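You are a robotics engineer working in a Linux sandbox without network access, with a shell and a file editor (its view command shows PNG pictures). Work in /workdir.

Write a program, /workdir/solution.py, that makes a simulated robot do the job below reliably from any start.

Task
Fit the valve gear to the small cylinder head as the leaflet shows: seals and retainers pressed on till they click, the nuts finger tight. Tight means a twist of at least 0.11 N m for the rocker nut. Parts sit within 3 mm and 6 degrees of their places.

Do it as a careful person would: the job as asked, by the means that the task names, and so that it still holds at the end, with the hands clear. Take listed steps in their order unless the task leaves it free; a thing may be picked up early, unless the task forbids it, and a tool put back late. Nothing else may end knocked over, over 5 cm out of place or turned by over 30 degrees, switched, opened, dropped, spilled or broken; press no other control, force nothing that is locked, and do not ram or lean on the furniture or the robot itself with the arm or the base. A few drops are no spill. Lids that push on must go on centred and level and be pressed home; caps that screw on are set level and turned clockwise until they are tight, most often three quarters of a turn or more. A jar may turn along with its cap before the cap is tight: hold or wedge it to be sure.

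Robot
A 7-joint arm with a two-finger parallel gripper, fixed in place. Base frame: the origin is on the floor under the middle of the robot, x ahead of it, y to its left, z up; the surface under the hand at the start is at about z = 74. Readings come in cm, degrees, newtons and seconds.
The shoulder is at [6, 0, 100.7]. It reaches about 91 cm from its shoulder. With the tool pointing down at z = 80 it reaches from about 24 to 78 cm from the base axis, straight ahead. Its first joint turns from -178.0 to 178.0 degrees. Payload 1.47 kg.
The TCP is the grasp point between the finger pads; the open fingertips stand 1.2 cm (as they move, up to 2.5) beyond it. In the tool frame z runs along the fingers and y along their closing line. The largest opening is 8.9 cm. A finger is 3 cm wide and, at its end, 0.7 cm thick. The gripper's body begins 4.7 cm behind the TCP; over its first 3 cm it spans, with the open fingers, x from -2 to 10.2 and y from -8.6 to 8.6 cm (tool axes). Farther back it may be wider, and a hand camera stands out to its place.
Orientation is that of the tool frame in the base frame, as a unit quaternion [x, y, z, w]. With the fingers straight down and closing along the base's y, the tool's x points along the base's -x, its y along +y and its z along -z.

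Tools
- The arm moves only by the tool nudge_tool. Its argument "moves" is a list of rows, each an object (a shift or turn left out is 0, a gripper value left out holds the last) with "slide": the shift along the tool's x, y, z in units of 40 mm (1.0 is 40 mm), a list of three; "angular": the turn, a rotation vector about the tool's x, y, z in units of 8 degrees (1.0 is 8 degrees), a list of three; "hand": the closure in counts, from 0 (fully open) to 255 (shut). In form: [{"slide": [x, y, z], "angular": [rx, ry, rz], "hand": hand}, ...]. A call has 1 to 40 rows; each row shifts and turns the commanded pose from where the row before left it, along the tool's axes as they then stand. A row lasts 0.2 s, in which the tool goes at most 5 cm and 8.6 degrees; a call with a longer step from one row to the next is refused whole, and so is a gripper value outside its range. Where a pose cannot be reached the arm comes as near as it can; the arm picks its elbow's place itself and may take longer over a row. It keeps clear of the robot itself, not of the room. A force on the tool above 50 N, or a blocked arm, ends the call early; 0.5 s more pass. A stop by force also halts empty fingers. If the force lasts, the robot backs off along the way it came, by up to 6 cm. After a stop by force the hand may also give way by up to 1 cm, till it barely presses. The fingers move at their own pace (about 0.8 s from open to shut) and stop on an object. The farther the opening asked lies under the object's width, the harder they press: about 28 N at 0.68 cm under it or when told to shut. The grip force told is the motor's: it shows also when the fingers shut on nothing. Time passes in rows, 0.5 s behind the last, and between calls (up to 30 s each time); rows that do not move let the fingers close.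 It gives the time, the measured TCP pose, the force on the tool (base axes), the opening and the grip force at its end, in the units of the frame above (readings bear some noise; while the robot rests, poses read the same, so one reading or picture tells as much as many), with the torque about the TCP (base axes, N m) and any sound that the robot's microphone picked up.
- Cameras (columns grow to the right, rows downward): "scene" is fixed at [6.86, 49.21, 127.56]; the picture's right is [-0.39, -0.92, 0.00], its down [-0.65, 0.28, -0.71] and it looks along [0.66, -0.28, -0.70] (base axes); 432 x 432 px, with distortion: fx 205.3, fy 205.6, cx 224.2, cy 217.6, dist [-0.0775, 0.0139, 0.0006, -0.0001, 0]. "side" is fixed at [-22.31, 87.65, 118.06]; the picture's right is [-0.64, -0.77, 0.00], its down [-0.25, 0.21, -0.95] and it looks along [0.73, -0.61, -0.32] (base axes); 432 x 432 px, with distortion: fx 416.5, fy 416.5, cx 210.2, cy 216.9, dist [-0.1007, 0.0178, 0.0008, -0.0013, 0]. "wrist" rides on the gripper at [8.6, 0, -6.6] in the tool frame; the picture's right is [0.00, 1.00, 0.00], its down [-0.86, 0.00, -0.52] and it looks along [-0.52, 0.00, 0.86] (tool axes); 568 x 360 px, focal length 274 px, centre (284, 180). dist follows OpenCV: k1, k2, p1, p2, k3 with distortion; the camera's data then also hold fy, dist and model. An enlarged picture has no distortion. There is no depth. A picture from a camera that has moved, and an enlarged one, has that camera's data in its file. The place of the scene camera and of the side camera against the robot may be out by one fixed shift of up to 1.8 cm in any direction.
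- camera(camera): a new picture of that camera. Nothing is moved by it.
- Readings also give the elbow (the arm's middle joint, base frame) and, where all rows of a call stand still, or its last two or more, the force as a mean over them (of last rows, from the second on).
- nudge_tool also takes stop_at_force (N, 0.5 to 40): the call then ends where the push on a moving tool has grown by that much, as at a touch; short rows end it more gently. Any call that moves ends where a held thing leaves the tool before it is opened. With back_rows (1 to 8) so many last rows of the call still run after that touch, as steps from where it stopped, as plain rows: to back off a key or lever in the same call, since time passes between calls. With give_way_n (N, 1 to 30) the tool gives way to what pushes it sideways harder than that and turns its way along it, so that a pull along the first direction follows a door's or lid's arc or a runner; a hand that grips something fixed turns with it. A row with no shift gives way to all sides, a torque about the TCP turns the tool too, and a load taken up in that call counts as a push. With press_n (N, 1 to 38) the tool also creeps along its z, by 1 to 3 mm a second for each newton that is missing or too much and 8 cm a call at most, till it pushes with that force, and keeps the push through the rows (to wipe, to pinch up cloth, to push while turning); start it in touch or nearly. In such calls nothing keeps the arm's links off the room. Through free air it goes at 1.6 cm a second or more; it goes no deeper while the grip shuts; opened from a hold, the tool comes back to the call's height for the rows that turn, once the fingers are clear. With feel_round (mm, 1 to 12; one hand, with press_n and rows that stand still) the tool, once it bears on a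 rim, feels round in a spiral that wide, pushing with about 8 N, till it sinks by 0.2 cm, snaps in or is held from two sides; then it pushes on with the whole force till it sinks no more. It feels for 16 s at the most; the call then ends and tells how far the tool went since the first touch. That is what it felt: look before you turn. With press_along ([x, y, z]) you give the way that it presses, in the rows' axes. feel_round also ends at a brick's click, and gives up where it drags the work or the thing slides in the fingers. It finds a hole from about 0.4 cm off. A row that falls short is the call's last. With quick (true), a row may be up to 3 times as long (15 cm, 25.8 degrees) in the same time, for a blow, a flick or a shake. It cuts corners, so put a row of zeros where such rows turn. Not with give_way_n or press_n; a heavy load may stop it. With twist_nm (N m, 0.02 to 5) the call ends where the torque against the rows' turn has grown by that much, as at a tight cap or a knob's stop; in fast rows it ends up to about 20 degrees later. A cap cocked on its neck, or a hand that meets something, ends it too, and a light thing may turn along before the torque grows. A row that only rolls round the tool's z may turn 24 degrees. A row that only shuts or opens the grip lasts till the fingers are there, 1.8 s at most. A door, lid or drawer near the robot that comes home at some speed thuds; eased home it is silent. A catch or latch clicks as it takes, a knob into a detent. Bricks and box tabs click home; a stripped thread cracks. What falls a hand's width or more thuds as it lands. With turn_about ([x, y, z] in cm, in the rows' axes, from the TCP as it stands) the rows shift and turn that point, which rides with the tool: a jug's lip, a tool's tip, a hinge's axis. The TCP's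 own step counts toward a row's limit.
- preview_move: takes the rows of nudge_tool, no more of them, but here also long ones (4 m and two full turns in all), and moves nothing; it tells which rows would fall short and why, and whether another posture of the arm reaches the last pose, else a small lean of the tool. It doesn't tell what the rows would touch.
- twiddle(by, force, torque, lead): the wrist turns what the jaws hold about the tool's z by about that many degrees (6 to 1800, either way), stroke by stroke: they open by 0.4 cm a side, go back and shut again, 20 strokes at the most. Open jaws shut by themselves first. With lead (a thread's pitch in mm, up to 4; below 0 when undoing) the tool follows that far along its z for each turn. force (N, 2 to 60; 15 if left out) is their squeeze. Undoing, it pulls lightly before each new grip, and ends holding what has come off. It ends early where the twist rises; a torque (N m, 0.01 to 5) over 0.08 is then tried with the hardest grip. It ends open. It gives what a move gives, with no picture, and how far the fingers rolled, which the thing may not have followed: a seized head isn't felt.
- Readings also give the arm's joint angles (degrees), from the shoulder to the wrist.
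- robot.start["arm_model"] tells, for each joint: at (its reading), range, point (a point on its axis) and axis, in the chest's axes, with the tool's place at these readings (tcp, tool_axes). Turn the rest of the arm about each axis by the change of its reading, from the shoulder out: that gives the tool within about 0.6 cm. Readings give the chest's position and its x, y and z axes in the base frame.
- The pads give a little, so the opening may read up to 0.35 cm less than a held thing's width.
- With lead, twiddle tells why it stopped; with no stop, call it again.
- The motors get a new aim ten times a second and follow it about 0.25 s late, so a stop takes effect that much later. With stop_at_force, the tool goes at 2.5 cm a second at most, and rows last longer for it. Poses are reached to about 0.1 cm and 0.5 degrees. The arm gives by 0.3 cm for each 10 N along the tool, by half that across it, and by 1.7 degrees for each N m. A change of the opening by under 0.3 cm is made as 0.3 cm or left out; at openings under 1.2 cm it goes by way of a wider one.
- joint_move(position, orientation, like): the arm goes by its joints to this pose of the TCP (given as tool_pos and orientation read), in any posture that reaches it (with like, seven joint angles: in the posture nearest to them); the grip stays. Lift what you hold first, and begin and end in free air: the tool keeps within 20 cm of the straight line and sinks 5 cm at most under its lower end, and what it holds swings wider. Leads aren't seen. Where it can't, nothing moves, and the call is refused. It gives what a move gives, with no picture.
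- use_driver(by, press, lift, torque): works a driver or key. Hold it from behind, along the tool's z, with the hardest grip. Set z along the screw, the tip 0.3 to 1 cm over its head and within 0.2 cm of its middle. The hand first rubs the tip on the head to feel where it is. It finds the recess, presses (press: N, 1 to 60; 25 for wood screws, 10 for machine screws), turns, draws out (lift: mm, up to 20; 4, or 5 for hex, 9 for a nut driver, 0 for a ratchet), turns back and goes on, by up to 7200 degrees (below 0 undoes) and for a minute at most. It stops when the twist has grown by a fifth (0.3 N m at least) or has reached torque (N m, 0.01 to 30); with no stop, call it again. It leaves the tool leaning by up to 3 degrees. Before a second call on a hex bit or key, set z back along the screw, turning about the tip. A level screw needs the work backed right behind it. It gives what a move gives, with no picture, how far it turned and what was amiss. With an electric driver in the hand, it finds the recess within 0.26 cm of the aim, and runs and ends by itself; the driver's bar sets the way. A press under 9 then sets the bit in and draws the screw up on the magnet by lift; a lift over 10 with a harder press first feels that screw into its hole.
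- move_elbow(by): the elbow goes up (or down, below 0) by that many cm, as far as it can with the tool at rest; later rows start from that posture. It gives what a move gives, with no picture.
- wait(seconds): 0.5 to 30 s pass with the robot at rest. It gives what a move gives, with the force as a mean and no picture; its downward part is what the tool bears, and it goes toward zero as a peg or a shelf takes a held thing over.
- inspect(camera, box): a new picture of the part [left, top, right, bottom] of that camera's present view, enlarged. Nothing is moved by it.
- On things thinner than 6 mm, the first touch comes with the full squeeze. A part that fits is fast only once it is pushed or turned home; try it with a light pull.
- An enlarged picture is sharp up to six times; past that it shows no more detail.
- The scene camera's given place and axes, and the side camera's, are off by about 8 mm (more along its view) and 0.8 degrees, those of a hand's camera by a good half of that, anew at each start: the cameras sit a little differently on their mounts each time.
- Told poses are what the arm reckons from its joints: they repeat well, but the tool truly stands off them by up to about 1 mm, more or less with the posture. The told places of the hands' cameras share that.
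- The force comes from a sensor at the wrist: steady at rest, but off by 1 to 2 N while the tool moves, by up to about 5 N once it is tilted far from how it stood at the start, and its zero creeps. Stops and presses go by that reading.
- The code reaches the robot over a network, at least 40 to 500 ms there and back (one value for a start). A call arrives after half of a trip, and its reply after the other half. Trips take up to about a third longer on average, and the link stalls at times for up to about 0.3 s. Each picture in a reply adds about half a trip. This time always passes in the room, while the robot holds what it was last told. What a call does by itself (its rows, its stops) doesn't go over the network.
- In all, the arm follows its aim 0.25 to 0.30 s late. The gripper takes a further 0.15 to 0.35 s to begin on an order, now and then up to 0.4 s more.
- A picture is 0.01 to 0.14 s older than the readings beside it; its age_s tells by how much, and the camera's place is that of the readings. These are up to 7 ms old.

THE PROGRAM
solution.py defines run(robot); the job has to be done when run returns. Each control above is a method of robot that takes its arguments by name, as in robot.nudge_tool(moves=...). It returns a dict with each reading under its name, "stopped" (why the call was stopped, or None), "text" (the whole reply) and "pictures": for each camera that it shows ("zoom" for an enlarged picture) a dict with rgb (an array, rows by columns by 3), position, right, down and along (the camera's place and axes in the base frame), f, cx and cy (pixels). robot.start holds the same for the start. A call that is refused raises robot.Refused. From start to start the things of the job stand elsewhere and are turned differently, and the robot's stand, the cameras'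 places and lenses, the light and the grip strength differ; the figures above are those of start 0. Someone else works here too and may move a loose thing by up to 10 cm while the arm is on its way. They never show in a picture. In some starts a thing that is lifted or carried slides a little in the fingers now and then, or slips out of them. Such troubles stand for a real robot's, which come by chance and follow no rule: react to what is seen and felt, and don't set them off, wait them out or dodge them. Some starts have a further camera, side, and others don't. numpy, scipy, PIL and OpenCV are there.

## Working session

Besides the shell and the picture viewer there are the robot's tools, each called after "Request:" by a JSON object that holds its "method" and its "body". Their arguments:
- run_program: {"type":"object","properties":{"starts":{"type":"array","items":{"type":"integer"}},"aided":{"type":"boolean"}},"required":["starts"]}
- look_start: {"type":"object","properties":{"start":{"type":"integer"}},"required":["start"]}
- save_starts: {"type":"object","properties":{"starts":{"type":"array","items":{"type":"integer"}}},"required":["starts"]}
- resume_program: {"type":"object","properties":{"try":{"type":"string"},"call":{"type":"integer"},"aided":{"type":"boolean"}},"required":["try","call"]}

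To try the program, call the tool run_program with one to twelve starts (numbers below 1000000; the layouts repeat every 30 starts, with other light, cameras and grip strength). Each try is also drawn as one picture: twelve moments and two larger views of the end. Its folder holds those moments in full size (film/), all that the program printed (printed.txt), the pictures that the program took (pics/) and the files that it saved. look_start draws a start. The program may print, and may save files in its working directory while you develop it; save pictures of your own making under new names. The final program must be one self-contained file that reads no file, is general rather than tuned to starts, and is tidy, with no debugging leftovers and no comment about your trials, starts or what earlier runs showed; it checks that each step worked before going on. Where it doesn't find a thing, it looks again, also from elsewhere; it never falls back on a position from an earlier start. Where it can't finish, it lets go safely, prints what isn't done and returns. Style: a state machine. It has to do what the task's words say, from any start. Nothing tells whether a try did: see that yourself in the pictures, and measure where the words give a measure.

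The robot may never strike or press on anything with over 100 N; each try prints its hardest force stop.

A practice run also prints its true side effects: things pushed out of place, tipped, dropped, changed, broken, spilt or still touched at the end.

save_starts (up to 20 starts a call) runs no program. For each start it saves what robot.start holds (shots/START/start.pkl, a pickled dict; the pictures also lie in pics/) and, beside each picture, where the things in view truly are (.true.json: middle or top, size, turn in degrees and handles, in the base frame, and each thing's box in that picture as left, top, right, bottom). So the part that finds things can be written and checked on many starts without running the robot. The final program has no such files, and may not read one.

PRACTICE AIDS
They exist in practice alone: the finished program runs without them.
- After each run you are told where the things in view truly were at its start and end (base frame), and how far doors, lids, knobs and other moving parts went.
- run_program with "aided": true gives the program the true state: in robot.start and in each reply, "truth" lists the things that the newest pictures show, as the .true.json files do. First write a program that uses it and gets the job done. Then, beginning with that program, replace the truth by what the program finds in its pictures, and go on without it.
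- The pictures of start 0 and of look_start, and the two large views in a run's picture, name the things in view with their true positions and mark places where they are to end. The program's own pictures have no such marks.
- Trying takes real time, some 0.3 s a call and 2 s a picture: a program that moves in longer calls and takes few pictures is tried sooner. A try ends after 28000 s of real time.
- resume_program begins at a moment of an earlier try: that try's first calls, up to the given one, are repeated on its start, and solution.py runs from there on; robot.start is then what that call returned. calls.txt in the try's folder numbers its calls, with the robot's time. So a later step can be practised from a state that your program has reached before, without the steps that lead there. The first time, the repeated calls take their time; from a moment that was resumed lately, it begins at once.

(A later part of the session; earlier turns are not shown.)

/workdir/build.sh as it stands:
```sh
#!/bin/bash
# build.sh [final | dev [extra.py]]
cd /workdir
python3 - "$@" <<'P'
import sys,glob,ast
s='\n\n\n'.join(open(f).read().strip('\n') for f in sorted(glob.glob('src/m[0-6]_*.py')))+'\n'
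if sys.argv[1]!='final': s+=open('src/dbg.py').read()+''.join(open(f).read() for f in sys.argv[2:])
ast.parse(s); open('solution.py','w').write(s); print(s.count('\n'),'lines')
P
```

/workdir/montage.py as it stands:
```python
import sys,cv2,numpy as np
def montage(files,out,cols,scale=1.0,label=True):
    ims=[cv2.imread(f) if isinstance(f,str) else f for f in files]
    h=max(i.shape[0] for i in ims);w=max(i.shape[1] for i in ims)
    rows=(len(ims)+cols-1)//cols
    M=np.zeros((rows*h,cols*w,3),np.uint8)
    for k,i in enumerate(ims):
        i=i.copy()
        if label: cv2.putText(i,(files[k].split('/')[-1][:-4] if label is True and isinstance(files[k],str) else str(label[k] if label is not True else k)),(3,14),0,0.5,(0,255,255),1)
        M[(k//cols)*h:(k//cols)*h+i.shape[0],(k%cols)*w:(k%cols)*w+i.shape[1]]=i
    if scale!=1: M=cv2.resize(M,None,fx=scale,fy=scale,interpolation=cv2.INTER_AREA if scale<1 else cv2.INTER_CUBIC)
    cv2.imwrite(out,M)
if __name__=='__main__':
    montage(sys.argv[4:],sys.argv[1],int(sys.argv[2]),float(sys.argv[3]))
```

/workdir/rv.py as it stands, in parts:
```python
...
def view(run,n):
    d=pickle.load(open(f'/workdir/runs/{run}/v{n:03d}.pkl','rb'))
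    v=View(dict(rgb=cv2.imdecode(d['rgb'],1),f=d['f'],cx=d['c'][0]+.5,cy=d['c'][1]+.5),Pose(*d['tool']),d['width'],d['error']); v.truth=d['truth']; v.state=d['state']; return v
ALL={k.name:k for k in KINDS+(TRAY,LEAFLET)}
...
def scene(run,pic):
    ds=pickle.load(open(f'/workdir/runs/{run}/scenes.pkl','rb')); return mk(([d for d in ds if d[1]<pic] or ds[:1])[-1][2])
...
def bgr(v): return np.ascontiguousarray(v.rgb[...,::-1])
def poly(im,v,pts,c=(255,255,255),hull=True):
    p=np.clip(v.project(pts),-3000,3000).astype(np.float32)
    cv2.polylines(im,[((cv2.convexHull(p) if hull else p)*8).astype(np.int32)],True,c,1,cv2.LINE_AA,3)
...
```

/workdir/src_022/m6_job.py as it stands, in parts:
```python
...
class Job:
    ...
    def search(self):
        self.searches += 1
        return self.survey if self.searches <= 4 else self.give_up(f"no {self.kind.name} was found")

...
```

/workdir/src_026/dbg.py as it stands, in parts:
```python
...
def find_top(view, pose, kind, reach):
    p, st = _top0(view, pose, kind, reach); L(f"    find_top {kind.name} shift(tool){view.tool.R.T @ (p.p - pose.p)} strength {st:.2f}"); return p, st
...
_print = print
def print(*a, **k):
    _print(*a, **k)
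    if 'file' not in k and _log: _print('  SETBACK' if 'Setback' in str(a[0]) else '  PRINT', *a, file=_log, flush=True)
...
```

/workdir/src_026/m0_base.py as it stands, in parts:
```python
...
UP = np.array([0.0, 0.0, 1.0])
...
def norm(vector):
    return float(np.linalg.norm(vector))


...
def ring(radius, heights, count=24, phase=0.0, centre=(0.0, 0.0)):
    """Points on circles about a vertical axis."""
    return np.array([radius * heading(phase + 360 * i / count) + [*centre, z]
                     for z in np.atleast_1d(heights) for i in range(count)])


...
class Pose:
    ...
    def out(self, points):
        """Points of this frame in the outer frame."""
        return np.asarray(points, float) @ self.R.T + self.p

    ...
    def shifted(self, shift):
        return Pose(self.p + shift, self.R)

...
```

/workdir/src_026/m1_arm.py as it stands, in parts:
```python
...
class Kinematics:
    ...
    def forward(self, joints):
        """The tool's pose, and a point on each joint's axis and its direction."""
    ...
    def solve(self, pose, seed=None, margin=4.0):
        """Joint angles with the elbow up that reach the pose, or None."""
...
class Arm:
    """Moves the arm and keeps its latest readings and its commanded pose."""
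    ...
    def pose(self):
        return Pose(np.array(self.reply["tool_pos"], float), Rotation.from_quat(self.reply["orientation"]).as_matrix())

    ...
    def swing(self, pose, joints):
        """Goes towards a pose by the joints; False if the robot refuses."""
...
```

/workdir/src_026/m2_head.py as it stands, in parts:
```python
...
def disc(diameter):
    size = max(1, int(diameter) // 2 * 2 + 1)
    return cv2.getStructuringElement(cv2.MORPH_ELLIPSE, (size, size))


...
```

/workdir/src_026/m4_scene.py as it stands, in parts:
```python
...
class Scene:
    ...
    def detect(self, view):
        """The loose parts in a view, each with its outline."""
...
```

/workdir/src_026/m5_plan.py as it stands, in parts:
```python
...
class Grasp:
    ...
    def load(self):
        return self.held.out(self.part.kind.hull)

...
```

```bash
cd /workdir && sed -n '1075,1200p' runs/026_start87/log.txt | cut -c1-220
```

```text
    c906 t1692.2 joint p[ -6.14 -12.23  12.33] w1.6 F[-0.2, -0.5, -0.5] {'dq': 1}
    c907 t1693.4 joint p[ -2.72 -17.57   8.83] w1.6 F[-0.1, -0.5, -0.7] {'dq': 0}
    c908 t1695.1 joint p[ 15.   -20.45   5.43] w1.6 F[-0.1, -0.6, -0.3] {'dq': 0}
    pic130 half6.0
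    sees 
    c911 t1700.8 nudge{'stop_at_force': 6.0} p[ 14.97 -20.38  -3.54] w1.6 F[-0.3, -0.5, 0.7] 
    c912 t1702.1 nudge{'hand': 2.9} p[ 14.96 -20.39  -3.55] w2.93 F[-0.2, -0.3, 0.2] 
    c913 t1703.4 nudge p[ 14.89 -20.42   5.4 ] w2.93 F[-0.5, -0.6, -0.5] 
== examine c913 step18 visits9
    part nut/up at[ 15.  -20.4   0. ] yaw-19 mfinf tr0
    c914 t1704.9 joint p[  9.16 -21.54  15.37] w2.93 F[-0.1, -0.3, -0.3] {'dq': 0}
    pic131 half7.0
    sees nut/up at[ 15.2  -20.38  -0.  ] yaw39 mf0.03 tr0
    plan tilt0 yaw-2 r50 w1.6 up op2.9 held[0. 0. 3.] None
== pick c916 step18 visits10
    c917 t1707.3 nudge{'hand': 2.9} p[  9.2  -21.53  15.38] w2.93 F[0.0, -0.4, -0.2] 
    c918 t1708.8 joint p[ 15.25 -20.35   5.44] w2.93 F[-0.3, -0.7, -0.4] {'dq': 1}
    pic132 half3.0
    c921 t1711.2 nudge p[ 14.92 -20.4    5.47] w2.93 F[-0.3, -0.6, -0.2] 
    c922 t1715.4 nudge{'stop_at_force': 6.0} p[ 14.9  -20.4   -3.59] w2.93 F[0.0, -0.6, -0.2] 
    c923 t1717.3 nudge{'hand': 0.0} p[ 14.89 -20.4   -3.58] w1.6 F[-0.2, -0.5, -0.5] 
    c924 t1718.6 nudge p[ 14.85 -20.42   5.41] w1.6 F[0.0, -0.5, -0.3] 
== bring c924 step18 visits11
    c925 t1720.0 joint p[ 14.87 -20.48  14.45] w1.6 F[-0.1, -0.4, -0.5] {'dq': 0}
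    c926 t1721.3 joint p[  4.29 -14.74  14.43] w1.6 F[0.0, -0.8, -0.2] {'dq': 0}
    c927 t1722.6 joint p[ 0.34 -8.15 14.41] w1.6 F[0.0, -0.5, 0.0] {'dq': 1}
    c928 t1724.0 joint p[ 1.22  2.97 14.46] w1.6 F[-0.2, -0.3, -0.1] {'dq': 8}
    c929 t1725.0 joint p[ 1.16  2.93 13.73] w1.6 F[-0.2, -0.1, -0.4] {'dq': 8}
    c930 t1726.5 nudge{'stop_at_force': 6.0} p[ 1.18  2.92 11.72] w1.6 F[-0.1, -0.4, -0.4] 
    pic133 half0.0
    fit_head (array([40.04, 30.03, 80.55]), 0.06, 'shift', array([-0.01, -0.01, -0.01]), [10]) 
    pic134 half2.0
    find_top nut shift(tool)[ 0.48  0.04 -0.  ] strength 3.95
    c935 t1730.5 nudge p[ 1.2   2.93 15.84] w1.6 F[0.0, -0.2, -0.4] 
== put_back c935 step18 visits12
== set_down c935 step18 visits13
    c936 t1732.2 joint p[ -5.67 -13.52  12.38] w1.6 F[0.1, -0.4, -0.4] {'dq': 1}
    c937 t1733.5 joint p[ -2.37 -20.13   8.84] w1.6 F[-0.3, 0.1, -0.4] {'dq': 0}
    c938 t1735.0 joint p[ 14.98 -26.41   5.43] w1.6 F[0.4, -0.1, -0.6] {'dq': 0}
    pic135 half6.0
    sees 
    c941 t1740.8 nudge{'stop_at_force': 6.0} p[ 15.02 -26.37  -3.43] w1.6 F[0.2, -0.3, 1.9] 
    c942 t1742.2 nudge{'hand': 2.9} p[ 15.01 -26.39  -3.55] w2.93 F[0.1, -0.5, -0.3] 
    c943 t1743.5 nudge p[ 14.99 -26.39   5.45] w2.93 F[-0.1, -0.2, -0.2] 
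== examine c943 step18 visits14
    part nut/up at[ 15.  -26.4   0. ] yaw34 mfinf tr0
    c944 t1745.0 joint p[  9.06 -26.82  15.43] w2.93 F[-0.2, -0.3, -0.3] {'dq': 0}
    pic136 half7.0
    sees nut/up at[ 15.37 -26.45  -0.  ] yaw32 mf0.03 tr0
    plan tilt0 yaw-2 r50 w1.6 up op2.9 held[0. 0. 3.] None
== pick c946 step18 visits15
    c947 t1747.4 nudge{'hand': 2.9} p[  9.11 -26.81  15.41] w2.93 F[-0.2, -0.1, -0.3] 
    c948 t1748.9 joint p[ 15.37 -26.42   5.45] w2.93 F[0.1, -0.1, -0.3] {'dq': 0}
    pic137 half3.0
    c951 t1751.3 nudge p[ 15.17 -26.47   5.44] w2.93 F[0.1, -0.4, -0.3] 
    c952 t1755.6 nudge{'stop_at_force': 6.0} p[ 15.14 -26.43  -3.54] w2.93 F[0.1, -0.4, -0.1] 
    c953 t1756.9 nudge{'hand': 0.0} p[ 15.16 -26.43  -3.54] w1.6 F[-0.1, -0.1, 0.0] 
    c954 t1758.2 nudge p[ 15.1  -26.5    5.44] w1.6 F[-0.1, 0.0, -0.8] 
== bring c954 step18 visits16
    c955 t1759.4 joint p[ 15.04 -26.5   14.53] w1.6 F[0.0, -0.3, -0.5] {'dq': 0}
    c956 t1761.2 joint p[ 1.17  2.91 14.49] w1.6 F[0.2, 0.1, -0.4] {'dq': 3}
    c957 t1762.1 joint p[ 1.19  2.92 13.83] w1.6 F[0.0, 0.0, -0.6] {'dq': 4}
    c958 t1763.9 nudge{'stop_at_force': 6.0} p[ 1.15  2.96 12.05] w1.6 F[-0.3, -0.2, 0.2] {'stop': 'stopped in row 4: the force on the tool changed by as much as was asked; the commanded pose now lies on the ro'}
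  SETBACK Setback: something is in the way above the post.
== recover c958 step18 visits17
    c960 t1767.8 nudge{'stop_at_force': 15} p[ 1.21  2.88 15.82] w1.6 F[-0.1, -0.2, -0.7] 
== put_back c961 step18 visits18
== set_down c961 step18 visits19
    c962 t1770.6 joint p[ -5.04 -14.8   12.28] w1.6 F[-0.4, 0.4, -0.6] {'dq': 0}
    c963 t1771.8 joint p[ -1.74 -22.84   8.81] w1.6 F[0.0, -0.1, -0.6] {'dq': 0}
    c964 t1774.1 joint p[ 14.98 -32.29   5.46] w1.6 F[0.0, -0.1, -0.5] {'dq': 0}
    pic138 half6.0
    sees 
    c967 t1779.7 nudge{'stop_at_force': 6.0} p[ 15.   -32.33  -2.07] w1.6 F[-0.2, -0.2, 0.3] {'stop': 'stopped in row 17: the force on the tool changed by as much as was asked; the commanded pose now lies on the r'}
    c968 t1781.9 nudge{'hand': 2.9} p[ 15.   -32.33  -2.07] w2.89 F[0.2, -0.1, -0.5] 
    c969 t1783.4 nudge p[ 14.95 -32.38   6.94] w2.89 F[0.1, -0.1, -0.6] 
== examine c969 step18 visits20
    part nut/up at[ 15.  -32.4   0. ] yaw27 mfinf tr0
    c970 t1784.8 joint p[  9.06 -32.04  15.41] w2.89 F[-0.1, -0.1, -0.5] {'dq': 0}
    pic139 half7.0
    sees nut/up at[ 15.12 -32.38  -0.  ] yaw30 mf0.02 tr0
    plan tilt0 yaw3 r49 w1.6 up op2.9 held[0. 0. 3.] None
== pick c972 step18 visits21
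    c973 t1787.2 nudge{'hand': 2.9} p[  9.09 -32.06  15.4 ] w2.89 F[-0.1, -0.3, -0.2] 
    c974 t1788.7 joint p[ 15.1  -32.35   5.41] w2.89 F[-0.2, -0.1, -0.5] {'dq': 0}
    pic140 half3.0
    c977 t1791.1 nudge p[ 14.96 -32.39   5.42] w2.89 F[-0.2, -0.4, -0.4] 
    c978 t1795.5 nudge{'stop_at_force': 6.0} p[ 14.92 -32.42  -3.61] w2.89 F[0.0, -0.3, -0.5] 
    c979 t1796.8 nudge{'hand': 0.0} p[ 14.93 -32.44  -3.5 ] w1.6 F[-0.1, -0.2, -0.5] 
    c980 t1798.1 nudge p[ 14.83 -32.38   5.47] w1.6 F[-0.1, -0.5, -0.5] 
== bring c980 step18 visits22
    c981 t1799.3 joint p[ 14.86 -32.39  14.42] w1.6 F[0.1, -0.1, -0.8] {'dq': 0}
    c982 t1801.2 joint p[ 1.15  2.93 14.44] w1.6 F[0.1, -0.4, -1.0] {'dq': 6}
    c983 t1802.1 joint p[ 1.21  2.92 13.78] w1.6 F[0.0, -0.4, -0.7] {'dq': 6}
    c984 t1803.6 nudge{'stop_at_force': 6.0} p[ 1.21  2.88 11.82] w1.6 F[0.0, -0.3, -0.4] 
    pic141 half0.0
    fit_head (array([40.06, 30.04, 80.58]), 0.03, 'shift', array([0.02, 0.02, 0.03]), [10]) 
    pic142 half2.0
    find_top nut shift(tool)[ 0.27  0.02 -0.  ] strength 3.93
== thread c988 step18 visits23
    c989 t1807.4 nudge p[ 1.22  2.87 11.37] w1.6 F[0.3, -0.5, -0.7] 
    c990 t1808.9 nudge{'stop_at_force': 6.0} p[ 1.14  2.91 10.63] w1.6 F[-2.3, -0.3, 2.4] 
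== tighten c990 step18 visits24
    c991 t1858.0 twidd{'by': 720, 'force': 15, 'torque': 0.2, 'lead': 1.25} p[ 1.31  2.9  10.38] w2.53 F[0.0, -0.6, -0.6] {'fingers rolled': 720.0}
    c992 t1908.1 twidd{'by': 720, 'force': 15, 'torque': 0.2, 'lead': 1.25} p[ 1.2   2.89 10.19] w2.53 F[0.0, -0.6, -0.7] {'fingers rolled': 720.0}
    c993 t1958.2 twidd{'by': 720, 'force': 15, 'torque': 0.2, 'lead': 1.25} p[1.24 2.9  9.96] w2.53 F[0.2, -0.2, -0.9] {'fingers rolled': 720.0}
    c994 t1970.5 twidd{'by': 720, 'force': 15, 'torque': 0.2, 'lead': 1.25} p[1.24 2.92 9.96] w2.53 F[0.5, -0.2, -0.6] {'fingers rolled': 11.0, 'stop': 'the twist at the wrist rose to the torque asked for'}
== feel_seat c994 step18 visits25
    c995 t1971.4 nudge p[ 1.16  2.85 12.9 ] w2.53 F[0.0, -0.4, -0.8] 
    c997 t1973.8 nudge p[ 1.25  2.96 12.94] w2.53 F[0.4, -0.7, -1.1] 
    c998 t1975.1 nudge{'hand': 1.2} p[ 1.29  2.95 12.95] w1.23 F[0.5, -0.6, -0.5] 
    c999 t1978.6 nudge{'stop_at_force': 6.0} p[ 1.27  2.99 11.38] w1.23 F[0.2, -0.1, -0.2] {'stop': 'stopped in row 14: the force on the tool changed by as much as was asked; the commanded pose now lies on the r'}
    c1000 t1979.6 nudge p[ 1.28  2.95 13.86] w1.23 F[0.6, 0.2, -1.0] 
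    c1001 t1980.9 nudge{'hand': 2.9} p[ 1.26  2.96 13.85] w2.93 F[0.4, -0.3, -0.6] 
    c1002 t1981.8 nudge p[ 1.24  2.95 14.8 ] w2.93 F[0.4, -0.4, -0.8] 
== tick_off c1003 step18 visits26
== choose c1003 step19 visits0
== examine c1003 step19 visits1
    part nut/side at[-14.53 -45.03  -0.  ] yaw112 mf0.15 tr0
    c1004 t1985.3 joint p[ -1.46 -35.43  18.7 ] w2.93 F[0.2, -0.5, -0.4] {'dq': 0}
    REFUSED joint_move it found no way there; nothing moved [-66. -63.  -3. 166.  16.  75. -84.] from [-20.3 -29.7   7.6 140.3   7.5  68.2 -19.6]
    REFUSED joint_move it found no way there; nothing moved [-43. -46.   2. 153.  12.  71. -52.] from [-20.3 -29.7   7.6 140.3   7.5  68.2 -19.6]
    c1005 t1988.5 joint p[-14.76 -39.15  15.16] w2.93 F[0.4, -0.3, -0.6] {'dq': 1}
    pic143 half7.0
    sees nut/side at[-14.58 -44.99  -0.01] yaw103 mf0.08 tr0
    plan tilt-25 yaw-39 r25 w1.85 side op3.2 held[1.22 0.   1.92] -> [ 13.05 -38.07  -3.64] tilt49
```

```bash
cd /workdir && grep -h "find_top nut" runs/026_*/log.txt | tr -d '[]' | sed 's/shift(tool)/ /' | awk '{print $3,$4,$7}' | sort -n | awk '{printf "%s,%s(%s) ",$1,$2,$3}'; echo; for s in 80 88 87 61; do echo $s; grep -h "find_top" runs/026_start$s/log.txt | sed 's/.*find_top //; s/shift(tool)//; s/ strength//; s/ -\?0\.  *\]/]/' | tr -s ' ' | tr '\n' ';'; echo; done
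```

```text
-0.1,0.03(3.72) -0.01,-0.02(3.87) -0.,-0.02(3.66) 0.,0.(3.60) 0.,0.(4.00) 0.01,-0.02(3.92) 0.01,0.02(3.74) 0.01,0.03(3.29) 0.02,-0.01(3.28) 0.02,-0.01(3.48) 0.02,-0.01(3.59) 0.03,0.(3.88) 0.03,0.01(3.58) 0.03,0.04(3.41) 0.04,0.03(3.88) 0.05,-0.03(3.65) 0.05,0.03(3.11) 0.06,-0.(3.33) 0.06,-0.(3.40) 0.06,-0.(3.58) 0.06,-0.(3.64) 0.06,0.(3.67) 0.07,-0.02(4.08) 0.07,-0.02(4.19) 0.07,0.02(3.73) 0.07,0.02(4.00) 0.08,-0.02(3.44) 0.08,-0.02(4.00) 0.08,0.02(3.69) 0.08,0.02(4.07) 0.09,-0.01(4.13) 0.09,0.01(3.99) 0.1,0.(3.81) 0.11,-0.01(3.92) 0.11,0.01(2.55) 0.12,-0.01(3.78) 0.12,-0.01(3.86) 0.12,0.01(3.70) 0.12,0.04(3.74) 0.13,-0.02(3.67) 0.15,-0.(3.93) 0.15,-0.(3.93) 0.15,-0.(4.05) 0.16,-0.02(3.53) 0.16,0.02(3.63) 0.19,-0.02(3.54) 0.19,0.03(3.86) 0.22,-0.01(3.80) 0.22,0.01(3.72) 0.23,-0.02(3.26) 0.23,0.05(3.58) 0.23,0.05(3.71) 0.25,0.03(3.96) 0.27,0.02(3.93) 0.27,0.04(3.72) 0.42,0.02(3.69) 0.48,0.04(3.95) 0.49,-0.3(2.00) 
80
green seal [ 0.1 -0. ] 2.29;yellow seal [-0.09 -0.05 ] 2.26;yellow seal [-0.06 -0.05 ] 2.33;green seal [ 0. -0.08 ] 2.25;retainer [ 0.05 -0.02] 3.17;retainer [-0.05 -0.02] 3.08;retainer [ 0.02 -0.02] 3.16;retainer [-0.03 -0.01 ] 3.09;rocker arm [-0.08 -0.03 ] 3.14;rocker arm [ 0.03 -0. ] 3.18;rocker arm [ 0.08 -0.02 ] 3.08;rocker arm [ 0.03 -0.03 ] 3.08;nut [ 0.22 -0.01 ] 3.80;nut [ 0.16 -0.02 ] 3.53;nut [ 0.06 -0. ] 3.58;nut [ 0.19 -0.02] 3.54;nut [ 0.02 -0.01] 3.59;
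88
green seal [0.08 0.05] 2.29;yellow seal [ 0.07 0.02] 2.25;yellow seal [ 0.1 0.03] 2.11;green seal [ 0.06 0.07] 2.40;retainer [-0.05 0.02] 3.12;retainer [-0. 0.04] 3.14;retainer [-0.09 0.02] 2.90;retainer [ 0.11 0.04] 2.83;rocker arm [0. 0.02] 3.04;rocker arm [-0.05 0.05] 2.90;rocker arm [ 0. 0.02] 2.82;rocker arm [ 0.05 0.05] 2.94;nut [ 0.12 0.04] 3.74;nut [ 0.23 0.05] 3.71;nut [ 0.27 0.04] 3.72;nut [0.16 0.02] 3.63;nut [ 0.01 0.03] 3.29;nut [ 0.03 0.04] 3.41;
87
green seal [-0.01 0.05] 2.21;yellow seal [0.08 0.07] 2.26;yellow seal [-0.11 0.06] 2.28;green seal [-0.22 0.06 ] 2.38;green seal [-0.01 0.05] 2.36;retainer [-0.03 0.05] 3.22;retainer [-0.03 0.05 ] 3.14;retainer [-0.01 0.03 ] 3.17;retainer [-0.04 0.04 ] 3.05;rocker arm [ 0.05 0.03] 3.23;rocker arm [-0.03 0.03 ] 3.26;rocker arm [ 0.03 0.03] 3.23;rocker arm [0.03 0.03] 3.14;nut [-0.1 0.03] 3.72;nut [0.23 0.05] 3.58;nut [ 0.42 0.02] 3.69;nut [ 0.07 0.02] 3.73;nut [ 0.22 0.01] 3.72;nut [ 0.48 0.04] 3.95;nut [ 0.27 0.02] 3.93;nut [ 0.25 0.03] 3.96;nut [ 0.19 0.03] 3.86;
61
green seal [ 0.05 -0.02] 2.39;yellow seal [0.02 0.02] 2.30;yellow seal [-0.04 0.04 ] 2.34;green seal [0.05 0.03] 2.19;retainer [-0.02 -0.02] 3.22;retainer [0. 0. 0.] 3.32;retainer [0. 0. 0.] 3.28;retainer [-0.06 0. ] 3.11;rocker arm [ 0.13 -0. ] 3.18;rocker arm [ 0.05 0. ] 3.21;rocker arm [ 0.03 0. ] 3.20;rocker arm [ 0.05 0. ] 3.19;nut [ 0.15 -0. ] 4.05;nut [ 0.15 -0. ] 3.93;nut [ 0.06 0. ] 3.67;nut [ 0.12 -0.01] 3.78;
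```

```bash
cd /workdir && cat > t_cen.py <<'E'
# compare outline fit and rim fit in the centre_on pictures with the in-hand measurement that follows
from rv import *
import rv
runs=sys.argv[1:]; ims=[]; rows=[]
for run in runs:
    L=open(f'runs/{run}/log.txt').read().split('\n'); st=None; pic=None; ds=pickle.load(open(f'runs/{run}/scenes.pkl','rb'))
    for l in L:
        if l.startswith('== '): st=l.split()[1]
        if st=='examine' and (m:=re.match(r'\s+pic(\d+)',l)): epic=int(m[1])
        if st=='pick' and (m:=re.match(r'\s+pic(\d+)',l)): pic=int(m[1])
        if st=='pick' and "'hand': 0.0" in l: gp=np.array(re.search(r' p\[([^]]*)\]',l)[1].split(),float)
        if m:=re.match(r'\s+find_top (.*) shift\(tool\)\[([^]]*)\]',l):
            kind=ALL[m[1]]; sh=np.array(m[2].split(),float)
            v=view(run,pic); S=scene(run,pic)
            f=[(p,o) for p,o in S.detect(v) if p.kind is kind]
            if not f: continue
            p,o=min(f,key=lambda f:norm(f[1].middle-v.size/2))
            top,s=find_top(v,p.pose,kind,0.6)
            d=v.tool.R.T@(top.p-p.pose.p)
            rows.append((kind.name,sh[0],d[0],sh[1],d[1],s))
            if abs(sh[0])>0.3 or abs(sh[0]-d[0])>.2:
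                print(run,pic,kind.name,'in hand',sh[:2],'rim-outline',d[:2],round(s,2),'mf',round(p.misfit,2))
                im=bgr(v); poly(im,v,p.hull); im[cv2.morphologyEx(o.patch.astype(np.uint8),cv2.MORPH_GRADIENT,disc(3))>0]=(0,0,255); poly(im,v,top.out(ring(kind.rims[-1],kind.height)),(0,255,255)); ims.append(im[:,130:440])
for k in sorted({r[0] for r in rows}):
    a=np.array([r[1:] for r in rows if r[0]==k]); print(k,len(a),'x in hand mean/sd %.3f %.3f'%(a[:,0].mean(),a[:,0].std()),'after rim %.3f %.3f'%((a[:,0]-a[:,1]).mean(),(a[:,0]-a[:,1]).std()),'max %.2f'%abs(a[:,0]-a[:,1]).max(),'strength min %.2f'%a[:,4].min())
if ims: cv2.imwrite('v/a.png',np.hstack(ims[:5]))
E
export OMP_NUM_THREADS=1 OPENBLAS_NUM_THREADS=1; python3 t_cen.py $(ls runs | grep ^026)
```

```text
026_start73 116 nut in hand [ 0.49 -0.3 ] rim-outline [0. 0.] 4.58 mf 0.03
026_start87 33 green seal in hand [-0.22  0.06] rim-outline [ 0.02 -0.01] 2.88 mf 0.03
026_start87 116 nut in hand [0.42 0.02] rim-outline [ 0.27 -0.  ] 4.99 mf 0.21
026_start87 132 nut in hand [0.48 0.04] rim-outline [ 0.21 -0.02] 4.87 mf 0.19
green seal 25 x in hand mean/sd 0.036 0.075 after rim -0.031 0.066 max 0.24 strength min 2.86
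nut 58 x in hand mean/sd 0.115 0.113 after rim 0.049 0.082 max 0.49 strength min 3.25
retainer 48 x in hand mean/sd -0.003 0.043 after rim -0.005 0.045 max 0.13 strength min 3.36
rocker arm 48 x in hand mean/sd 0.029 0.046 after rim 0.021 0.045 max 0.16 strength min 2.35
yellow seal 24 x in hand mean/sd 0.021 0.059 after rim -0.045 0.048 max 0.18 strength min 2.79
```

View /workdir/v/a.png

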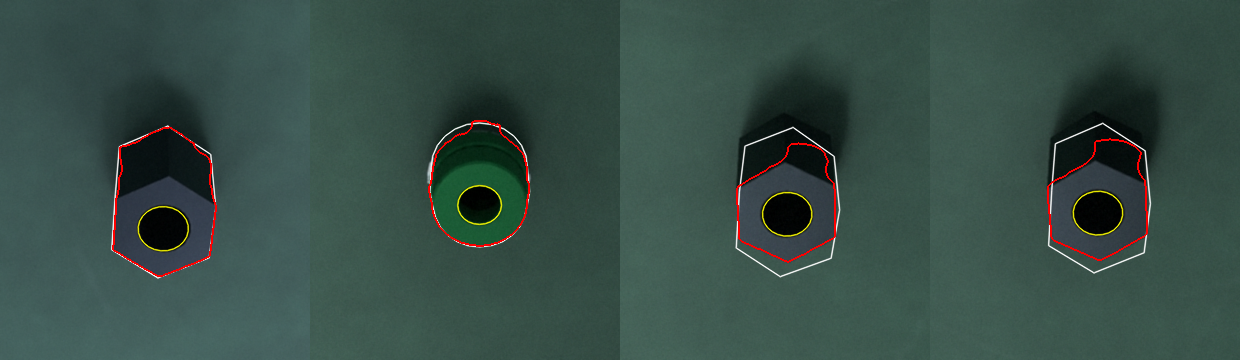

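```bash
cd /workdir && grep -n -B32 "find_top nut shift(tool)\[ 0.49" runs/026_start73/log.txt | cut -c1-200; grep -A12 "find_top nut shift(tool)\[ 0.49" runs/026_start73/log.txt | cut -c1-200
```

```text
938-    c776 t1404.5 nudge{'hand': 0.0} p[-12.75 -22.54  -3.53] w1.84 F[-0.4, -1.1, -1.4] 
939-    c777 t1405.7 nudge p[-12.77 -22.52   5.5 ] w1.84 F[-0.3, -1.0, -1.5] 
940-== set_down c777 step18 visits6
941-    c778 t1407.7 joint p[ -5.86 -25.45   0.53] w1.84 F[-0.2, -0.2, -1.7] {'dq': 1}
942-    c779 t1409.7 joint p[-10.07 -23.17   5.45] w1.84 F[0.4, 0.7, -0.9] {'dq': 1}
943-    pic114 half6.0
944-    sees 
945-    c782 t1415.2 nudge{'stop_at_force': 6.0} p[-10.17 -23.2   -3.51] w1.84 F[0.4, 0.9, -1.1] 
946-    c783 t1416.6 nudge{'hand': 3.15} p[-10.16 -23.21  -3.49] w3.17 F[0.3, 0.9, -0.6] 
947-    c784 t1417.8 nudge p[-10.2  -23.18   5.43] w3.17 F[0.2, 0.9, -0.6] 
948-== examine c784 step18 visits7
949-    part nut/up at[-11.9 -23.3   0. ] yaw-132 mfinf tr0
950-    c785 t1420.3 joint p[-16.35 -19.4   15.38] w3.17 F[0.1, 0.1, -1.5] {'dq': 3}
951-    pic115 half7.0
952-    sees nut/up at[-11.54 -23.3   -0.  ] yaw-7 mf0.03 tr0
953-    plan tilt0 yaw20 r59 w1.6 up op2.9 held[0. 0. 3.] None
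954-== pick c787 step18 visits8
955-    c788 t1422.9 nudge{'hand': 2.9} p[-16.33 -19.38  15.42] w2.84 F[-0.3, -0.3, -1.4] 
956-    c789 t1424.3 joint p[-11.58 -23.3    5.39] w2.84 F[0.0, 0.4, -1.2] {'dq': 1}
957-    pic116 half3.0
958-    c792 t1426.4 nudge p[-11.57 -23.32   5.43] w2.84 F[-0.2, 0.4, -0.8] 
959-    c793 t1430.6 nudge{'stop_at_force': 6.0} p[-11.54 -23.29  -3.56] w2.84 F[0.1, 0.5, -1.1] 
960-    c794 t1432.1 nudge{'hand': 0.0} p[-11.54 -23.3   -3.55] w1.6 F[0.0, 0.1, -0.9] 
961-    c795 t1433.5 nudge p[-11.56 -23.26   5.39] w1.6 F[0.0, 0.0, -2.1] 
962-== bring c795 step18 visits9
963-    c796 t1434.6 joint p[-11.47 -23.16  14.45] w1.6 F[-0.2, 0.4, -1.4] {'dq': 0}
964-    c797 t1435.9 joint p[ 1.2   2.97 14.48] w1.6 F[-0.1, 0.7, -1.6] {'dq': 0}
965-    c798 t1436.8 joint p[ 1.24  2.92 13.79] w1.6 F[-0.3, 0.5, -1.2] {'dq': 1}
966-    c799 t1438.2 nudge{'stop_at_force': 6.0} p[ 1.23  2.92 11.76] w1.6 F[0.1, -0.2, -1.0] 
967-    pic117 half0.0
968-    fit_head (array([56.57, 28.3 , 80.55]), 44.98, 'shift', array([-0.01,  0.01, -0.01]), [10]) 
969-    pic118 half2.0
970:    find_top nut shift(tool)[ 0.49 -0.3  -0.  ] strength 2.00
    find_top nut shift(tool)[ 0.49 -0.3  -0.  ] strength 2.00
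    c804 t1441.5 nudge p[ 1.17  2.93 15.77] w1.6 F[0.2, 0.2, -1.8] 
== put_back c804 step18 visits10
== set_down c804 step18 visits11
    c805 t1443.3 joint p[-2.89 48.77  5.39] w1.6 F[-0.3, 0.1, -1.5] {'dq': 0}
    pic119 half6.0
    sees 
    c808 t1448.8 nudge{'stop_at_force': 6.0} p[-2.89 48.7  -2.51] w1.6 F[-0.2, 0.0, -0.3] {'stop': 'stopped in row 18: the force on the tool changed by as much as was asked; the commanded pose now lie
    c809 t1450.1 nudge{'hand': 2.9} p[-2.89 48.7  -2.51] w2.92 F[-0.3, 0.0, -0.8] 
    c810 t1451.3 nudge p[-2.97 48.68  6.45] w2.92 F[-0.3, -0.3, -0.9] 
== examine c810 step18 visits12
    part nut/up at[-2.9 48.7  0. ] yaw47 mfinf tr0
    c811 t1452.8 joint p[-7.98 45.58 15.4 ] w2.92 F[0.2, -0.1, -2.0] {'dq': 1}
```

```bash
cd /workdir && sed -n '160,240p' runs/026_start64/log.txt | cut -c1-210
```

```text
    pic29 half6.0
    sees 
    c149 t230.5 nudge{'stop_at_force': 6.0} p[-11.76 -11.44  -3.1 ] w1.36 F[0.3, 0.3, 0.0] 
    c150 t232.1 nudge{'hand': 2.65} p[-11.76 -11.44  -3.09] w2.6 F[0.4, 0.3, -0.3] 
    c151 t233.4 nudge p[-11.77 -11.41   5.89] w2.6 F[0.3, 0.3, -0.2] 
== examine c151 step3 visits4
    part green seal/side at[-11.85 -11.26   0.  ] yaw-143 mfinf tr0
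    c152 t235.7 joint p[-17.76 -10.47  15.16] w2.6 F[0.4, 0.3, 0.4] {'dq': 0}
    pic30 half7.0
    sees rocker arm/up at[-15.9  -20.26  -0.01] yaw-7 mf0.05 tr0; green seal/side at[-12.19 -10.78  -0.  ] yaw-143 mf0.02 tr0; spring/up at[-12.67  -5.04  -0.  ] yaw0 mf0.03 tr0; nut/side at[-16.29  -0.73  -0.0
    plan tilt45 yaw45 r46 w1.55 side op2.9 held[-0.32  0.    2.82] -> [-12.16 -13.07  -3.52] tilt-27
== pick c154 step3 visits5
    c155 t238.9 nudge{'hand': 2.85} p[-17.74 -10.47  15.15] w2.92 F[0.1, 0.2, 0.1] 
    c156 t242.3 joint p[-13.1  -11.44   5.36] w2.92 F[-0.2, 0.7, 0.6] {'dq': 3}
    c157 t243.2 nudge p[-13.11 -11.43   5.39] w2.92 F[0.0, 0.7, 0.8] 
    c158 t247.5 nudge{'stop_at_force': 6.0} p[-12.99 -11.46  -3.47] w2.92 F[-0.3, 1.0, 0.7] 
    c159 t248.8 nudge{'hand': 0.0} p[-13.08 -11.36  -3.45] w1.52 F[-0.4, 0.9, 1.2] 
    c160 t250.2 nudge p[-13.1  -11.42   5.44] w1.52 F[-0.2, 0.6, 0.5] 
== set_down c160 step3 visits6
    REFUSED joint_move it found no way there; nothing moved [-24.  14.   3. 120.  31.  57.  58.] from [ -20.4    1.5    2.2  142.8   81.6   35.8 -125.2]
    REFUSED joint_move it found no way there; nothing moved [-24.  14.   3. 120.  31.  57.  58.] from [ -20.4    1.5    2.2  142.8   81.6   35.8 -125.2]
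  SETBACK Setback: there is no way to the next place.
== recover c160 step3 visits7
    c162 t257.2 nudge{'stop_at_force': 15} p[-13.08 -11.44  15.9 ] w1.52 F[-0.1, 0.9, 0.4] 
== put_back c163 step3 visits8
== set_down c163 step3 visits9
    c164 t259.8 joint p[-12.73 -11.88   5.43] w1.52 F[-0.3, 1.0, 0.9] {'dq': 2}
    pic31 half6.0
    sees spring/up at[-12.63  -5.02   0.  ] yaw0 mf0.03 tr0
    c167 t266.1 nudge{'stop_at_force': 6.0} p[-12.75 -11.9   -3.45] w1.52 F[0.2, 0.7, 1.3] {'stop': 'stopped in row 18: the force on the tool changed by as much as was asked; the commanded pose now lies on the 
    c168 t267.4 nudge{'hand': 2.85} p[-12.75 -11.89  -3.45] w2.81 F[0.0, 1.1, 1.0] 
    c169 t268.9 nudge p[-12.79 -11.95   5.57] w2.81 F[-0.1, 1.2, 1.0] 
== examine c169 step3 visits10
    part green seal/side at[-11.85 -11.26   0.  ] yaw-143 mfinf tr0
    c170 t272.2 joint p[-17.74 -10.41  15.1 ] w2.81 F[-0.4, 0.3, 0.0] {'dq': 0}
    pic32 half7.0
    sees rocker arm/up at[-15.9  -20.26  -0.01] yaw-7 mf0.05 tr0; green seal/side at[-11.93 -11.2   -0.  ] yaw-143 mf0.03 tr0; spring/up at[-12.66  -5.06  -0.  ] yaw0 mf0.03 tr0; nut/side at[-16.27  -0.77  -0.0
    plan tilt45 yaw46 r47 w1.55 side op2.9 held[-0.32  0.    2.82] -> [-12.16 -13.07  -3.52] tilt-27
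== pick c172 step3 visits11
    c173 t274.9 nudge{'hand': 2.85} p[-17.73 -10.42  15.1 ] w2.81 F[0.0, 0.5, 0.0] 
    c174 t278.4 joint p[-12.83 -11.87   5.42] w2.81 F[-0.4, 1.0, 0.8] {'dq': 7}
    c175 t279.3 nudge p[-12.84 -11.84   5.43] w2.81 F[-0.3, 1.1, 0.9] 
    c176 t283.6 nudge{'stop_at_force': 6.0} p[-12.82 -11.82  -3.55] w2.81 F[-0.4, 1.0, 0.9] 
    c177 t285.1 nudge{'hand': 0.0} p[-12.82 -11.85  -3.53] w1.52 F[-0.1, 0.6, 1.0] 
    c178 t286.6 nudge p[-12.89 -11.86   5.53] w1.52 F[-0.2, 0.6, 0.9] 
== set_down c178 step3 visits12
    REFUSED joint_move it found no way there; nothing moved [-24.  14.   3. 120.  31.  57.  58.] from [ -21.3    1.9    2.5  142.1   80.7   36.1 -125. ]
    REFUSED joint_move it found no way there; nothing moved [-24.  14.   3. 120.  31.  57.  58.] from [ -21.3    1.9    2.5  142.1   80.7   36.1 -125. ]
  SETBACK Setback: there is no way to the next place.
== recover c178 step3 visits13
    c180 t293.6 nudge{'stop_at_force': 15} p[-12.79 -11.92  15.87] w1.52 F[-0.2, 1.0, 0.6] 
== put_back c181 step3 visits14
== set_down c181 step3 visits15
    REFUSED joint_move it found no way there; nothing moved [ 12.   6.  -0. 160.  -0. -31.   0.] from [ -22.4  -11.9    1.9  140.6   62.4   42.6 -102.8]
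    c182 t297.3 joint p[-13.25 -10.89   6.04] w1.52 F[-0.1, 0.5, 0.7] {'dq': 4}
    c183 t298.8 joint p[-11.89  -5.08   5.25] w1.52 F[-0.8, 0.3, 0.6] {'dq': 11}
    c184 t300.2 joint p[-12.95   5.     5.41] w1.52 F[0.0, 0.7, 0.9] {'dq': 1}
    pic33 half6.0
    sees 
    c187 t305.5 nudge{'stop_at_force': 6.0} p[-12.86   5.02  -0.65] w1.52 F[-0.4, 0.8, 2.2] {'stop': 'stopped in row 15: the force on the tool changed by as much as was asked; the commanded pose now lies on the
    c188 t306.9 nudge{'hand': 2.85} p[-12.94   4.96  -0.65] w2.81 F[-0.5, 1.0, 0.7] 
    c189 t308.2 nudge p[-12.98   4.99   8.29] w2.81 F[0.0, 0.7, 0.7] 
== examine c189 step3 visits16
    part green seal/side at[-11.84   5.21   0.  ] yaw-168 mfinf tr0
    c190 t310.3 joint p[-17.61   3.98  15.19] w2.81 F[0.1, 0.3, 0.3] {'dq': 1}
    pic34 half7.0
    sees green seal/side at[-11.84   5.25  -0.  ] yaw-168 mf0.02 tr0; spring/up at[-12.22   1.61  -0.  ] yaw0 mf0.03 tr0; spring/up at[-12.66  -5.06  -0.  ] yaw0 mf0.03 tr0; nut/side at[-16.2   -0.55  -0.01] ya
    plan tilt10 yaw-90 r48 w1.35 side op2.7 held[-0.11 -0.68  2.74] -> [-10.51  16.07  -3.09] tilt10
== pick c192 step3 visits17
    c193 t313.2 nudge{'hand': 2.65} p[-17.59   3.98  15.15] w2.81 F[-0.1, 0.2, 0.1] 
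    c194 t316.2 joint p[-11.99   5.6    5.94] w2.81 F[0.2, 0.1, 0.1] {'dq': 1}
    c195 t317.1 nudge p[-12.     5.62   5.91] w2.81 F[0.3, 0.1, 0.2] 
    c196 t321.4 nudge{'stop_at_force': 6.0} p[-11.92   5.66  -3.05] w2.81 F[0.3, 0.4, 0.3] 
    c197 t322.7 nudge{'hand': 0.0} p[-11.93   5.65  -3.06] w1.36 F[0.2, 0.1, 0.1] 
    c198 t324.0 nudge p[-12.     5.71   5.98] w1.36 F[0.3, 0.3, 0.1] 
== set_down c198 step3 visits18
    c199 t325.2 joint p[-10.46  16.1    5.93] w1.36 F[0.1, -0.1, 0.1] {'dq': 0}
    pic35 half6.0
    sees retainer/up at[-3.65 23.79  1.27] yaw0 mf0.03 tr0
    c202 t331.1 nudge{'stop_at_force': 6.0} p[-10.51  16.09  -3.02] w1.36 F[0.1, -0.1, 0.2] 
    c203 t332.4 nudge{'hand': 2.65} p[-10.52  16.1   -3.01] w2.6 F[0.2, 0.0, 0.3] 
```

```bash
cd /workdir && cat > src/x.py <<'E'
def run(robot):
    arm = Arm(robot); K = arm.model
    def go(q, up=0):
        q = np.array(q, float); pose = K.forward(q)[0]
        ok = arm.swing(pose, q); _print('   ', ok, q.round(0), '->', arm.joints, pose.p.round(1)); return ok
    a = np.array([-20.4, 1.5, 2.2, 142.8, 81.6, 35.8, -125.2]); b = np.array([-24., 14, 3, 120, 31, 57, 58])
    high = K.solve(K.forward(a)[0].shifted(25 * UP), a)
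    for n in (1, 2, 4):
        _print('n', n)
        go(high); go(a)
        for q in np.linspace(a, b, n + 1)[1:]:
            go(q)
    _print([K.forward(q)[0].p.round(1).tolist() for q in np.linspace(a, b, 9)])
E
./build.sh dev src/x.py
```

```text
1821 lines
```

Request:
{"method": "run_program", "body": {"starts": [64], "aided": true}}

```text
start 64: the program ran to its end; ended at 32 s after 13 calls; force stops 0; side effects: none; picture: runs/027_start64/film.png
truly, at the start (base frame, cm): checking spring middle [53.6, 17.1, 76.2], turned -12.0 degrees; rocker arm middle [48.5, -15.1, 75.3], turned -94.0 degrees; checking spring middle [78.6, 26.8, 76.2], turned -65.0 degrees; rocker arm middle [63.3, -43.8, 74.8], turned -61.0 degrees; checking spring middle [56.6, 27.5, 77.0], turned 46.0 degrees; rocker arm middle [71.6, -24.0, 75.3], turned 101.0 degrees; checking spring middle [52.3, 0.0, 76.2], turned 147.0 degrees; rocker arm middle [56.2, -45.3, 74.8], turned 169.0 degrees; stem seal middle [49.4, 22.5, 74.7], turned -1.0 degrees; spring retainer middle [61.1, 45.0, 75.8], turned -89.0 degrees; rocker nut middle [48.8, 4.4, 74.8], turned 69.0 degrees; stem seal middle [48.0, 34.3, 74.7], turned 29.0 degrees; spring retainer middle [61.2, 39.6, 75.8], turned -89.0 degrees; rocker nut middle [80.9, -32.9, 74.8], turned -42.0 degrees; stem seal middle [48.2, 44.7, 74.7], turned 162.0 degrees; spring retainer middle [61.3, 34.2, 75.8], turned -89.0 degrees
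truly, at the end (base frame, cm): checking spring middle [53.6, 17.1, 76.2], turned -12.0 degrees; rocker arm middle [48.5, -15.1, 75.3], turned -94.0 degrees; checking spring middle [78.6, 26.8, 76.2], turned -65.0 degrees; rocker arm middle [63.3, -43.8, 74.8], turned -61.0 degrees; checking spring middle [56.6, 27.5, 77.0], turned 46.0 degrees; rocker arm middle [71.6, -24.0, 75.3], turned 101.0 degrees; checking spring middle [52.3, 0.0, 76.2], turned 147.0 degrees; rocker arm middle [56.2, -45.3, 74.8], turned 169.0 degrees; stem seal middle [49.4, 22.5, 74.7], turned -1.0 degrees; spring retainer middle [61.1, 45.0, 75.8], turned -89.0 degrees; rocker nut middle [48.8, 4.4, 74.8], turned 69.0 degrees; stem seal middle [48.0, 34.3, 74.7], turned 29.0 degrees; spring retainer middle [61.2, 39.6, 75.8], turned -89.0 degrees; rocker nut middle [80.9, -32.9, 74.8], turned -42.0 degrees; stem seal middle [48.2, 44.7, 74.7], turned 162.0 degrees; spring retainer middle [61.3, 34.2, 75.8], turned -89.0 degrees
n 1
    True [-20. -22.  -3. 128.  45.  57. -80.] -> [-18.5 -21.8  -3.9 128.3  44.7  56.5 -79.4] [ 51.8  -6.5 111. ]
    True [ -20.    2.    2.  143.   82.   36. -125.] -> [ -17.7    1.6   -0.7  142.9   81.7   36.3 -125.3] [51.8 -6.5 86. ]
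    True [-24.  14.   3. 120.  31.  57.  58.] -> [-20.2  13.9  -1.  120.   31.9  57.4  57.7] [52.6 -8.6 85.8]
n 2
    True [-20. -22.  -3. 128.  45.  57. -80.] -> [-16.7 -21.9  -5.3 128.5  44.3  55.9 -78.9] [ 51.8  -6.5 111. ]
    True [ -20.    2.    2.  143.   82.   36. -125.] -> [ -17.1    1.5   -1.1  142.9   81.9   35.8 -125.5] [51.8 -6.5 86. ]
    True [-22.   8.   3. 131.  56.  46. -34.] -> [-16.    7.8  -3.8 131.3  57.1  47.1 -34.2] [53.7 -5.7 86.6]
    True [-24.  14.   3. 120.  31.  57.  58.] -> [-20.5  14.2  -0.7 119.6  31.7  57.7  57.5] [52.6 -8.6 85.8]
n 4
    True [-20. -22.  -3. 128.  45.  57. -80.] -> [-17.  -21.8  -5.1 128.3  44.2  56.1 -78.9] [ 51.8  -6.5 111. ]
    True [ -20.    2.    2.  143.   82.   36. -125.] -> [ -16.7    1.5   -1.6  142.9   81.8   35.9 -125.3] [51.8 -6.5 86. ]
    True [-21.   5.   2. 137.  69.  41. -79.] -> [-16.5   4.6  -2.5 137.1  69.6  41.3 -79.6] [53.2 -5.8 86.6]
    True [-22.   8.   3. 131.  56.  46. -34.] -> [-21.5   7.7   1.9 131.5  56.5  46.3 -33.7] [53.7 -5.7 86.6]
    True [-23.  11.   3. 126.  44.  52.  12.] -> [-18.9  10.8  -1.5 125.6  44.2  52.2  12.3] [53.4 -6.6 86.3]
    True [-24.  14.   3. 120.  31.  57.  58.] -> [-20.2  14.   -1.  120.   32.2  57.3  57.1] [52.6 -8.6 85.8]
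[[51.8, -6.5, 86.0], [52.6, -6.0, 86.3], [53.2, -5.8, 86.6], [53.5, -5.7, 86.7], [53.7, -5.7, 86.6], [53.6, -6.1, 86.5], [53.4, -6.6, 86.3], [53.1, -7.5, 86.1], [52.6, -8.6, 85.8]]
```

```bash
cd /workdir && for r in 026_start63 023_start40; do grep -n -B7 -A0 "SETBACK" runs/$r/log.txt | grep -E "nudge|joint|SETBACK" | cut -c1-150; grep -A45 "SETBACK" runs/$r/log.txt | grep -E "    part " | cut -c1-150; done
```

```text
412-    c361 t651.4 nudge p[-7.32 31.96  6.37] w3.95 F[-0.4, 0.1, 0.0] 
413-    c362 t656.0 nudge{'stop_at_force': 6.0} p[-7.33 31.97 -2.66] w3.95 F[-0.2, 0.2, -0.1] 
414-    c363 t657.5 nudge{'hand': 0.0} p[-7.34 31.99 -2.63] w2.65 F[-0.2, 0.2, 0.0] 
415-    c364 t659.1 nudge p[-7.37 31.95  6.31] w2.55 F[-0.4, -0.1, -0.2] 
417-    c365 t660.1 joint p[-7.29 31.97  6.38] w0.0 F[-0.4, 0.2, -0.3] {'stop': 'the held thing left the tool; the commanded pose is now the measured 
418:  SETBACK Setback: the retainer has slipped.
561-    c494 t878.0 nudge p[-16.13 -26.5    5.27] w3.43 F[-0.1, 0.4, 0.1] 
562-    c495 t882.6 nudge{'stop_at_force': 6.0} p[-16.11 -26.47  -3.72] w3.43 F[-0.2, 0.5, 0.1] 
563-    c496 t884.4 nudge{'hand': 0.0} p[-16.11 -26.47  -3.7 ] w2.16 F[-0.2, 0.5, 0.1] 
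564-    c497 t886.0 nudge p[-16.14 -26.42   5.23] w2.16 F[-0.6, 0.5, -0.2] 
566-    c498 t887.9 joint p[-9.93 -7.57 10.89] w0.0 F[-0.3, 0.5, 0.2] {'heard': 'thud', 'stop': 'the held thing left the tool; the commanded pose is n
567:  SETBACK Setback: the rocker arm has slipped.
    part retainer/up at[-10.77  35.78   0.8 ] yaw0 mf0.04 tr0
    part rocker arm/down at[-10.34  -7.34  -0.  ] yaw-115 mf0.05 tr0
283-    c251 t407.7 nudge p[-10.02  29.17   6.87] w3.89 F[0.0, -0.2, 0.0] 
284-    c252 t412.0 nudge{'stop_at_force': 6.0} p[-9.95 29.21 -2.1 ] w3.89 F[0.2, -0.3, -0.1] 
285-    c253 t413.6 nudge{'hand': 0.0} p[-9.95 29.21 -2.09] w2.52 F[0.1, -0.4, -0.1] 
286-    c254 t414.9 nudge p[-10.    29.21   6.87] w2.52 F[-0.3, -0.4, -0.3] 
288-    c255 t416.7 joint p[-2.97  9.73 13.55] w0.0 F[0.2, -5.4, -0.5] {'heard': 'thud', 'stop': 'the held thing left the tool; the commanded pose is 
289:  SETBACK Setback: the spring has slipped.
487-    c424 t684.4 nudge{'hand': 4.0} p[-0.55 27.76 16.13] w4.0 F[0.5, -1.0, -0.4] 
488-    c425 t686.1 joint p[ 5.27 26.68  6.33] w4.0 F[-0.3, -0.4, 0.1] {'dq': 1}
490-    c428 t688.8 nudge p[ 5.25 26.79  6.4 ] w4.0 F[-0.2, -0.2, 0.2] 
491-    c429 t693.1 nudge{'stop_at_force': 6.0} p[ 5.22 26.7  -2.65] w4.0 F[-0.2, -0.5, 0.0] 
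492-    c430 t694.6 nudge{'hand': 0.0} p[ 5.22 26.69 -2.64] w2.66 F[-0.3, -0.4, 0.3] 
493-    c431 t696.0 nudge p[ 5.16 26.71  6.43] w0.0 F[-0.4, -0.1, 0.0] {'stop': 'stopped in row 3: the held thing left the tool; the commanded pose is
494:  SETBACK Setback: the retainer has slipped.
638-    c559 t893.4 nudge p[ 4.13 37.44  6.37] w3.96 F[-0.2, -0.7, 0.3] 
639-    c560 t897.7 nudge{'stop_at_force': 6.0} p[ 4.13 37.48 -2.63] w3.96 F[-0.3, -0.6, 0.1] 
640-    c561 t899.1 nudge{'hand': 0.0} p[ 4.12 37.48 -2.63] w2.66 F[-0.2, -0.7, 0.1] 
641-    c562 t900.4 nudge p[ 4.06 37.49  6.38] w2.66 F[0.1, -0.3, -0.3] 
643-    c563 t902.1 joint p[-1.18 11.15 12.72] w0.0 F[1.2, -4.0, 1.0] {'stop': 'the held thing left the tool; the commanded pose is now the measured o
644:  SETBACK Setback: the retainer has slipped.
1167-    c983 t1572.1 nudge{'hand': 3.3} p[-15.11  -3.71  15.11] w3.46 F[0.5, -0.3, -0.7] 
1168-    c984 t1575.5 joint p[-11.5   -8.21   5.05] w3.46 F[-0.3, 0.0, 0.3] {'dq': 0}
1170-    c987 t1578.1 nudge p[-11.51  -8.19   5.07] w3.46 F[-0.3, -0.2, 0.3] 
1171-    c988 t1582.6 nudge{'stop_at_force': 6.0} p[-11.57  -8.21  -4.02] w3.46 F[-0.1, 0.1, 0.0] 
1172-    c989 t1584.2 nudge{'hand': 0.0} p[-11.56  -8.21  -4.  ] w2.02 F[-0.3, 0.1, 0.1] 
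1173-    c990 t1585.7 nudge p[-11.53  -8.25   5.05] w0.0 F[-0.2, -0.1, 0.0] {'stop': 'stopped in row 3: the held thing left the tool; the commanded po
1174:  SETBACK Setback: the nut has slipped.
    part spring/side at[-4.23 16.26 -0.01] yaw-25 mf0.25 tr0
    part spring/up at[-12.9   9.2   0. ] yaw0 mfinf tr0
    part retainer/down at[ 1.2  27.62  0.8 ] yaw0 mf0.07 tr0
    part retainer/up at[ 3.74 34.48  0.8 ] yaw0 mf0.09 tr0
    part nut/up at[-11.67  -9.16  -0.  ] yaw26 mf0.18 tr0
```

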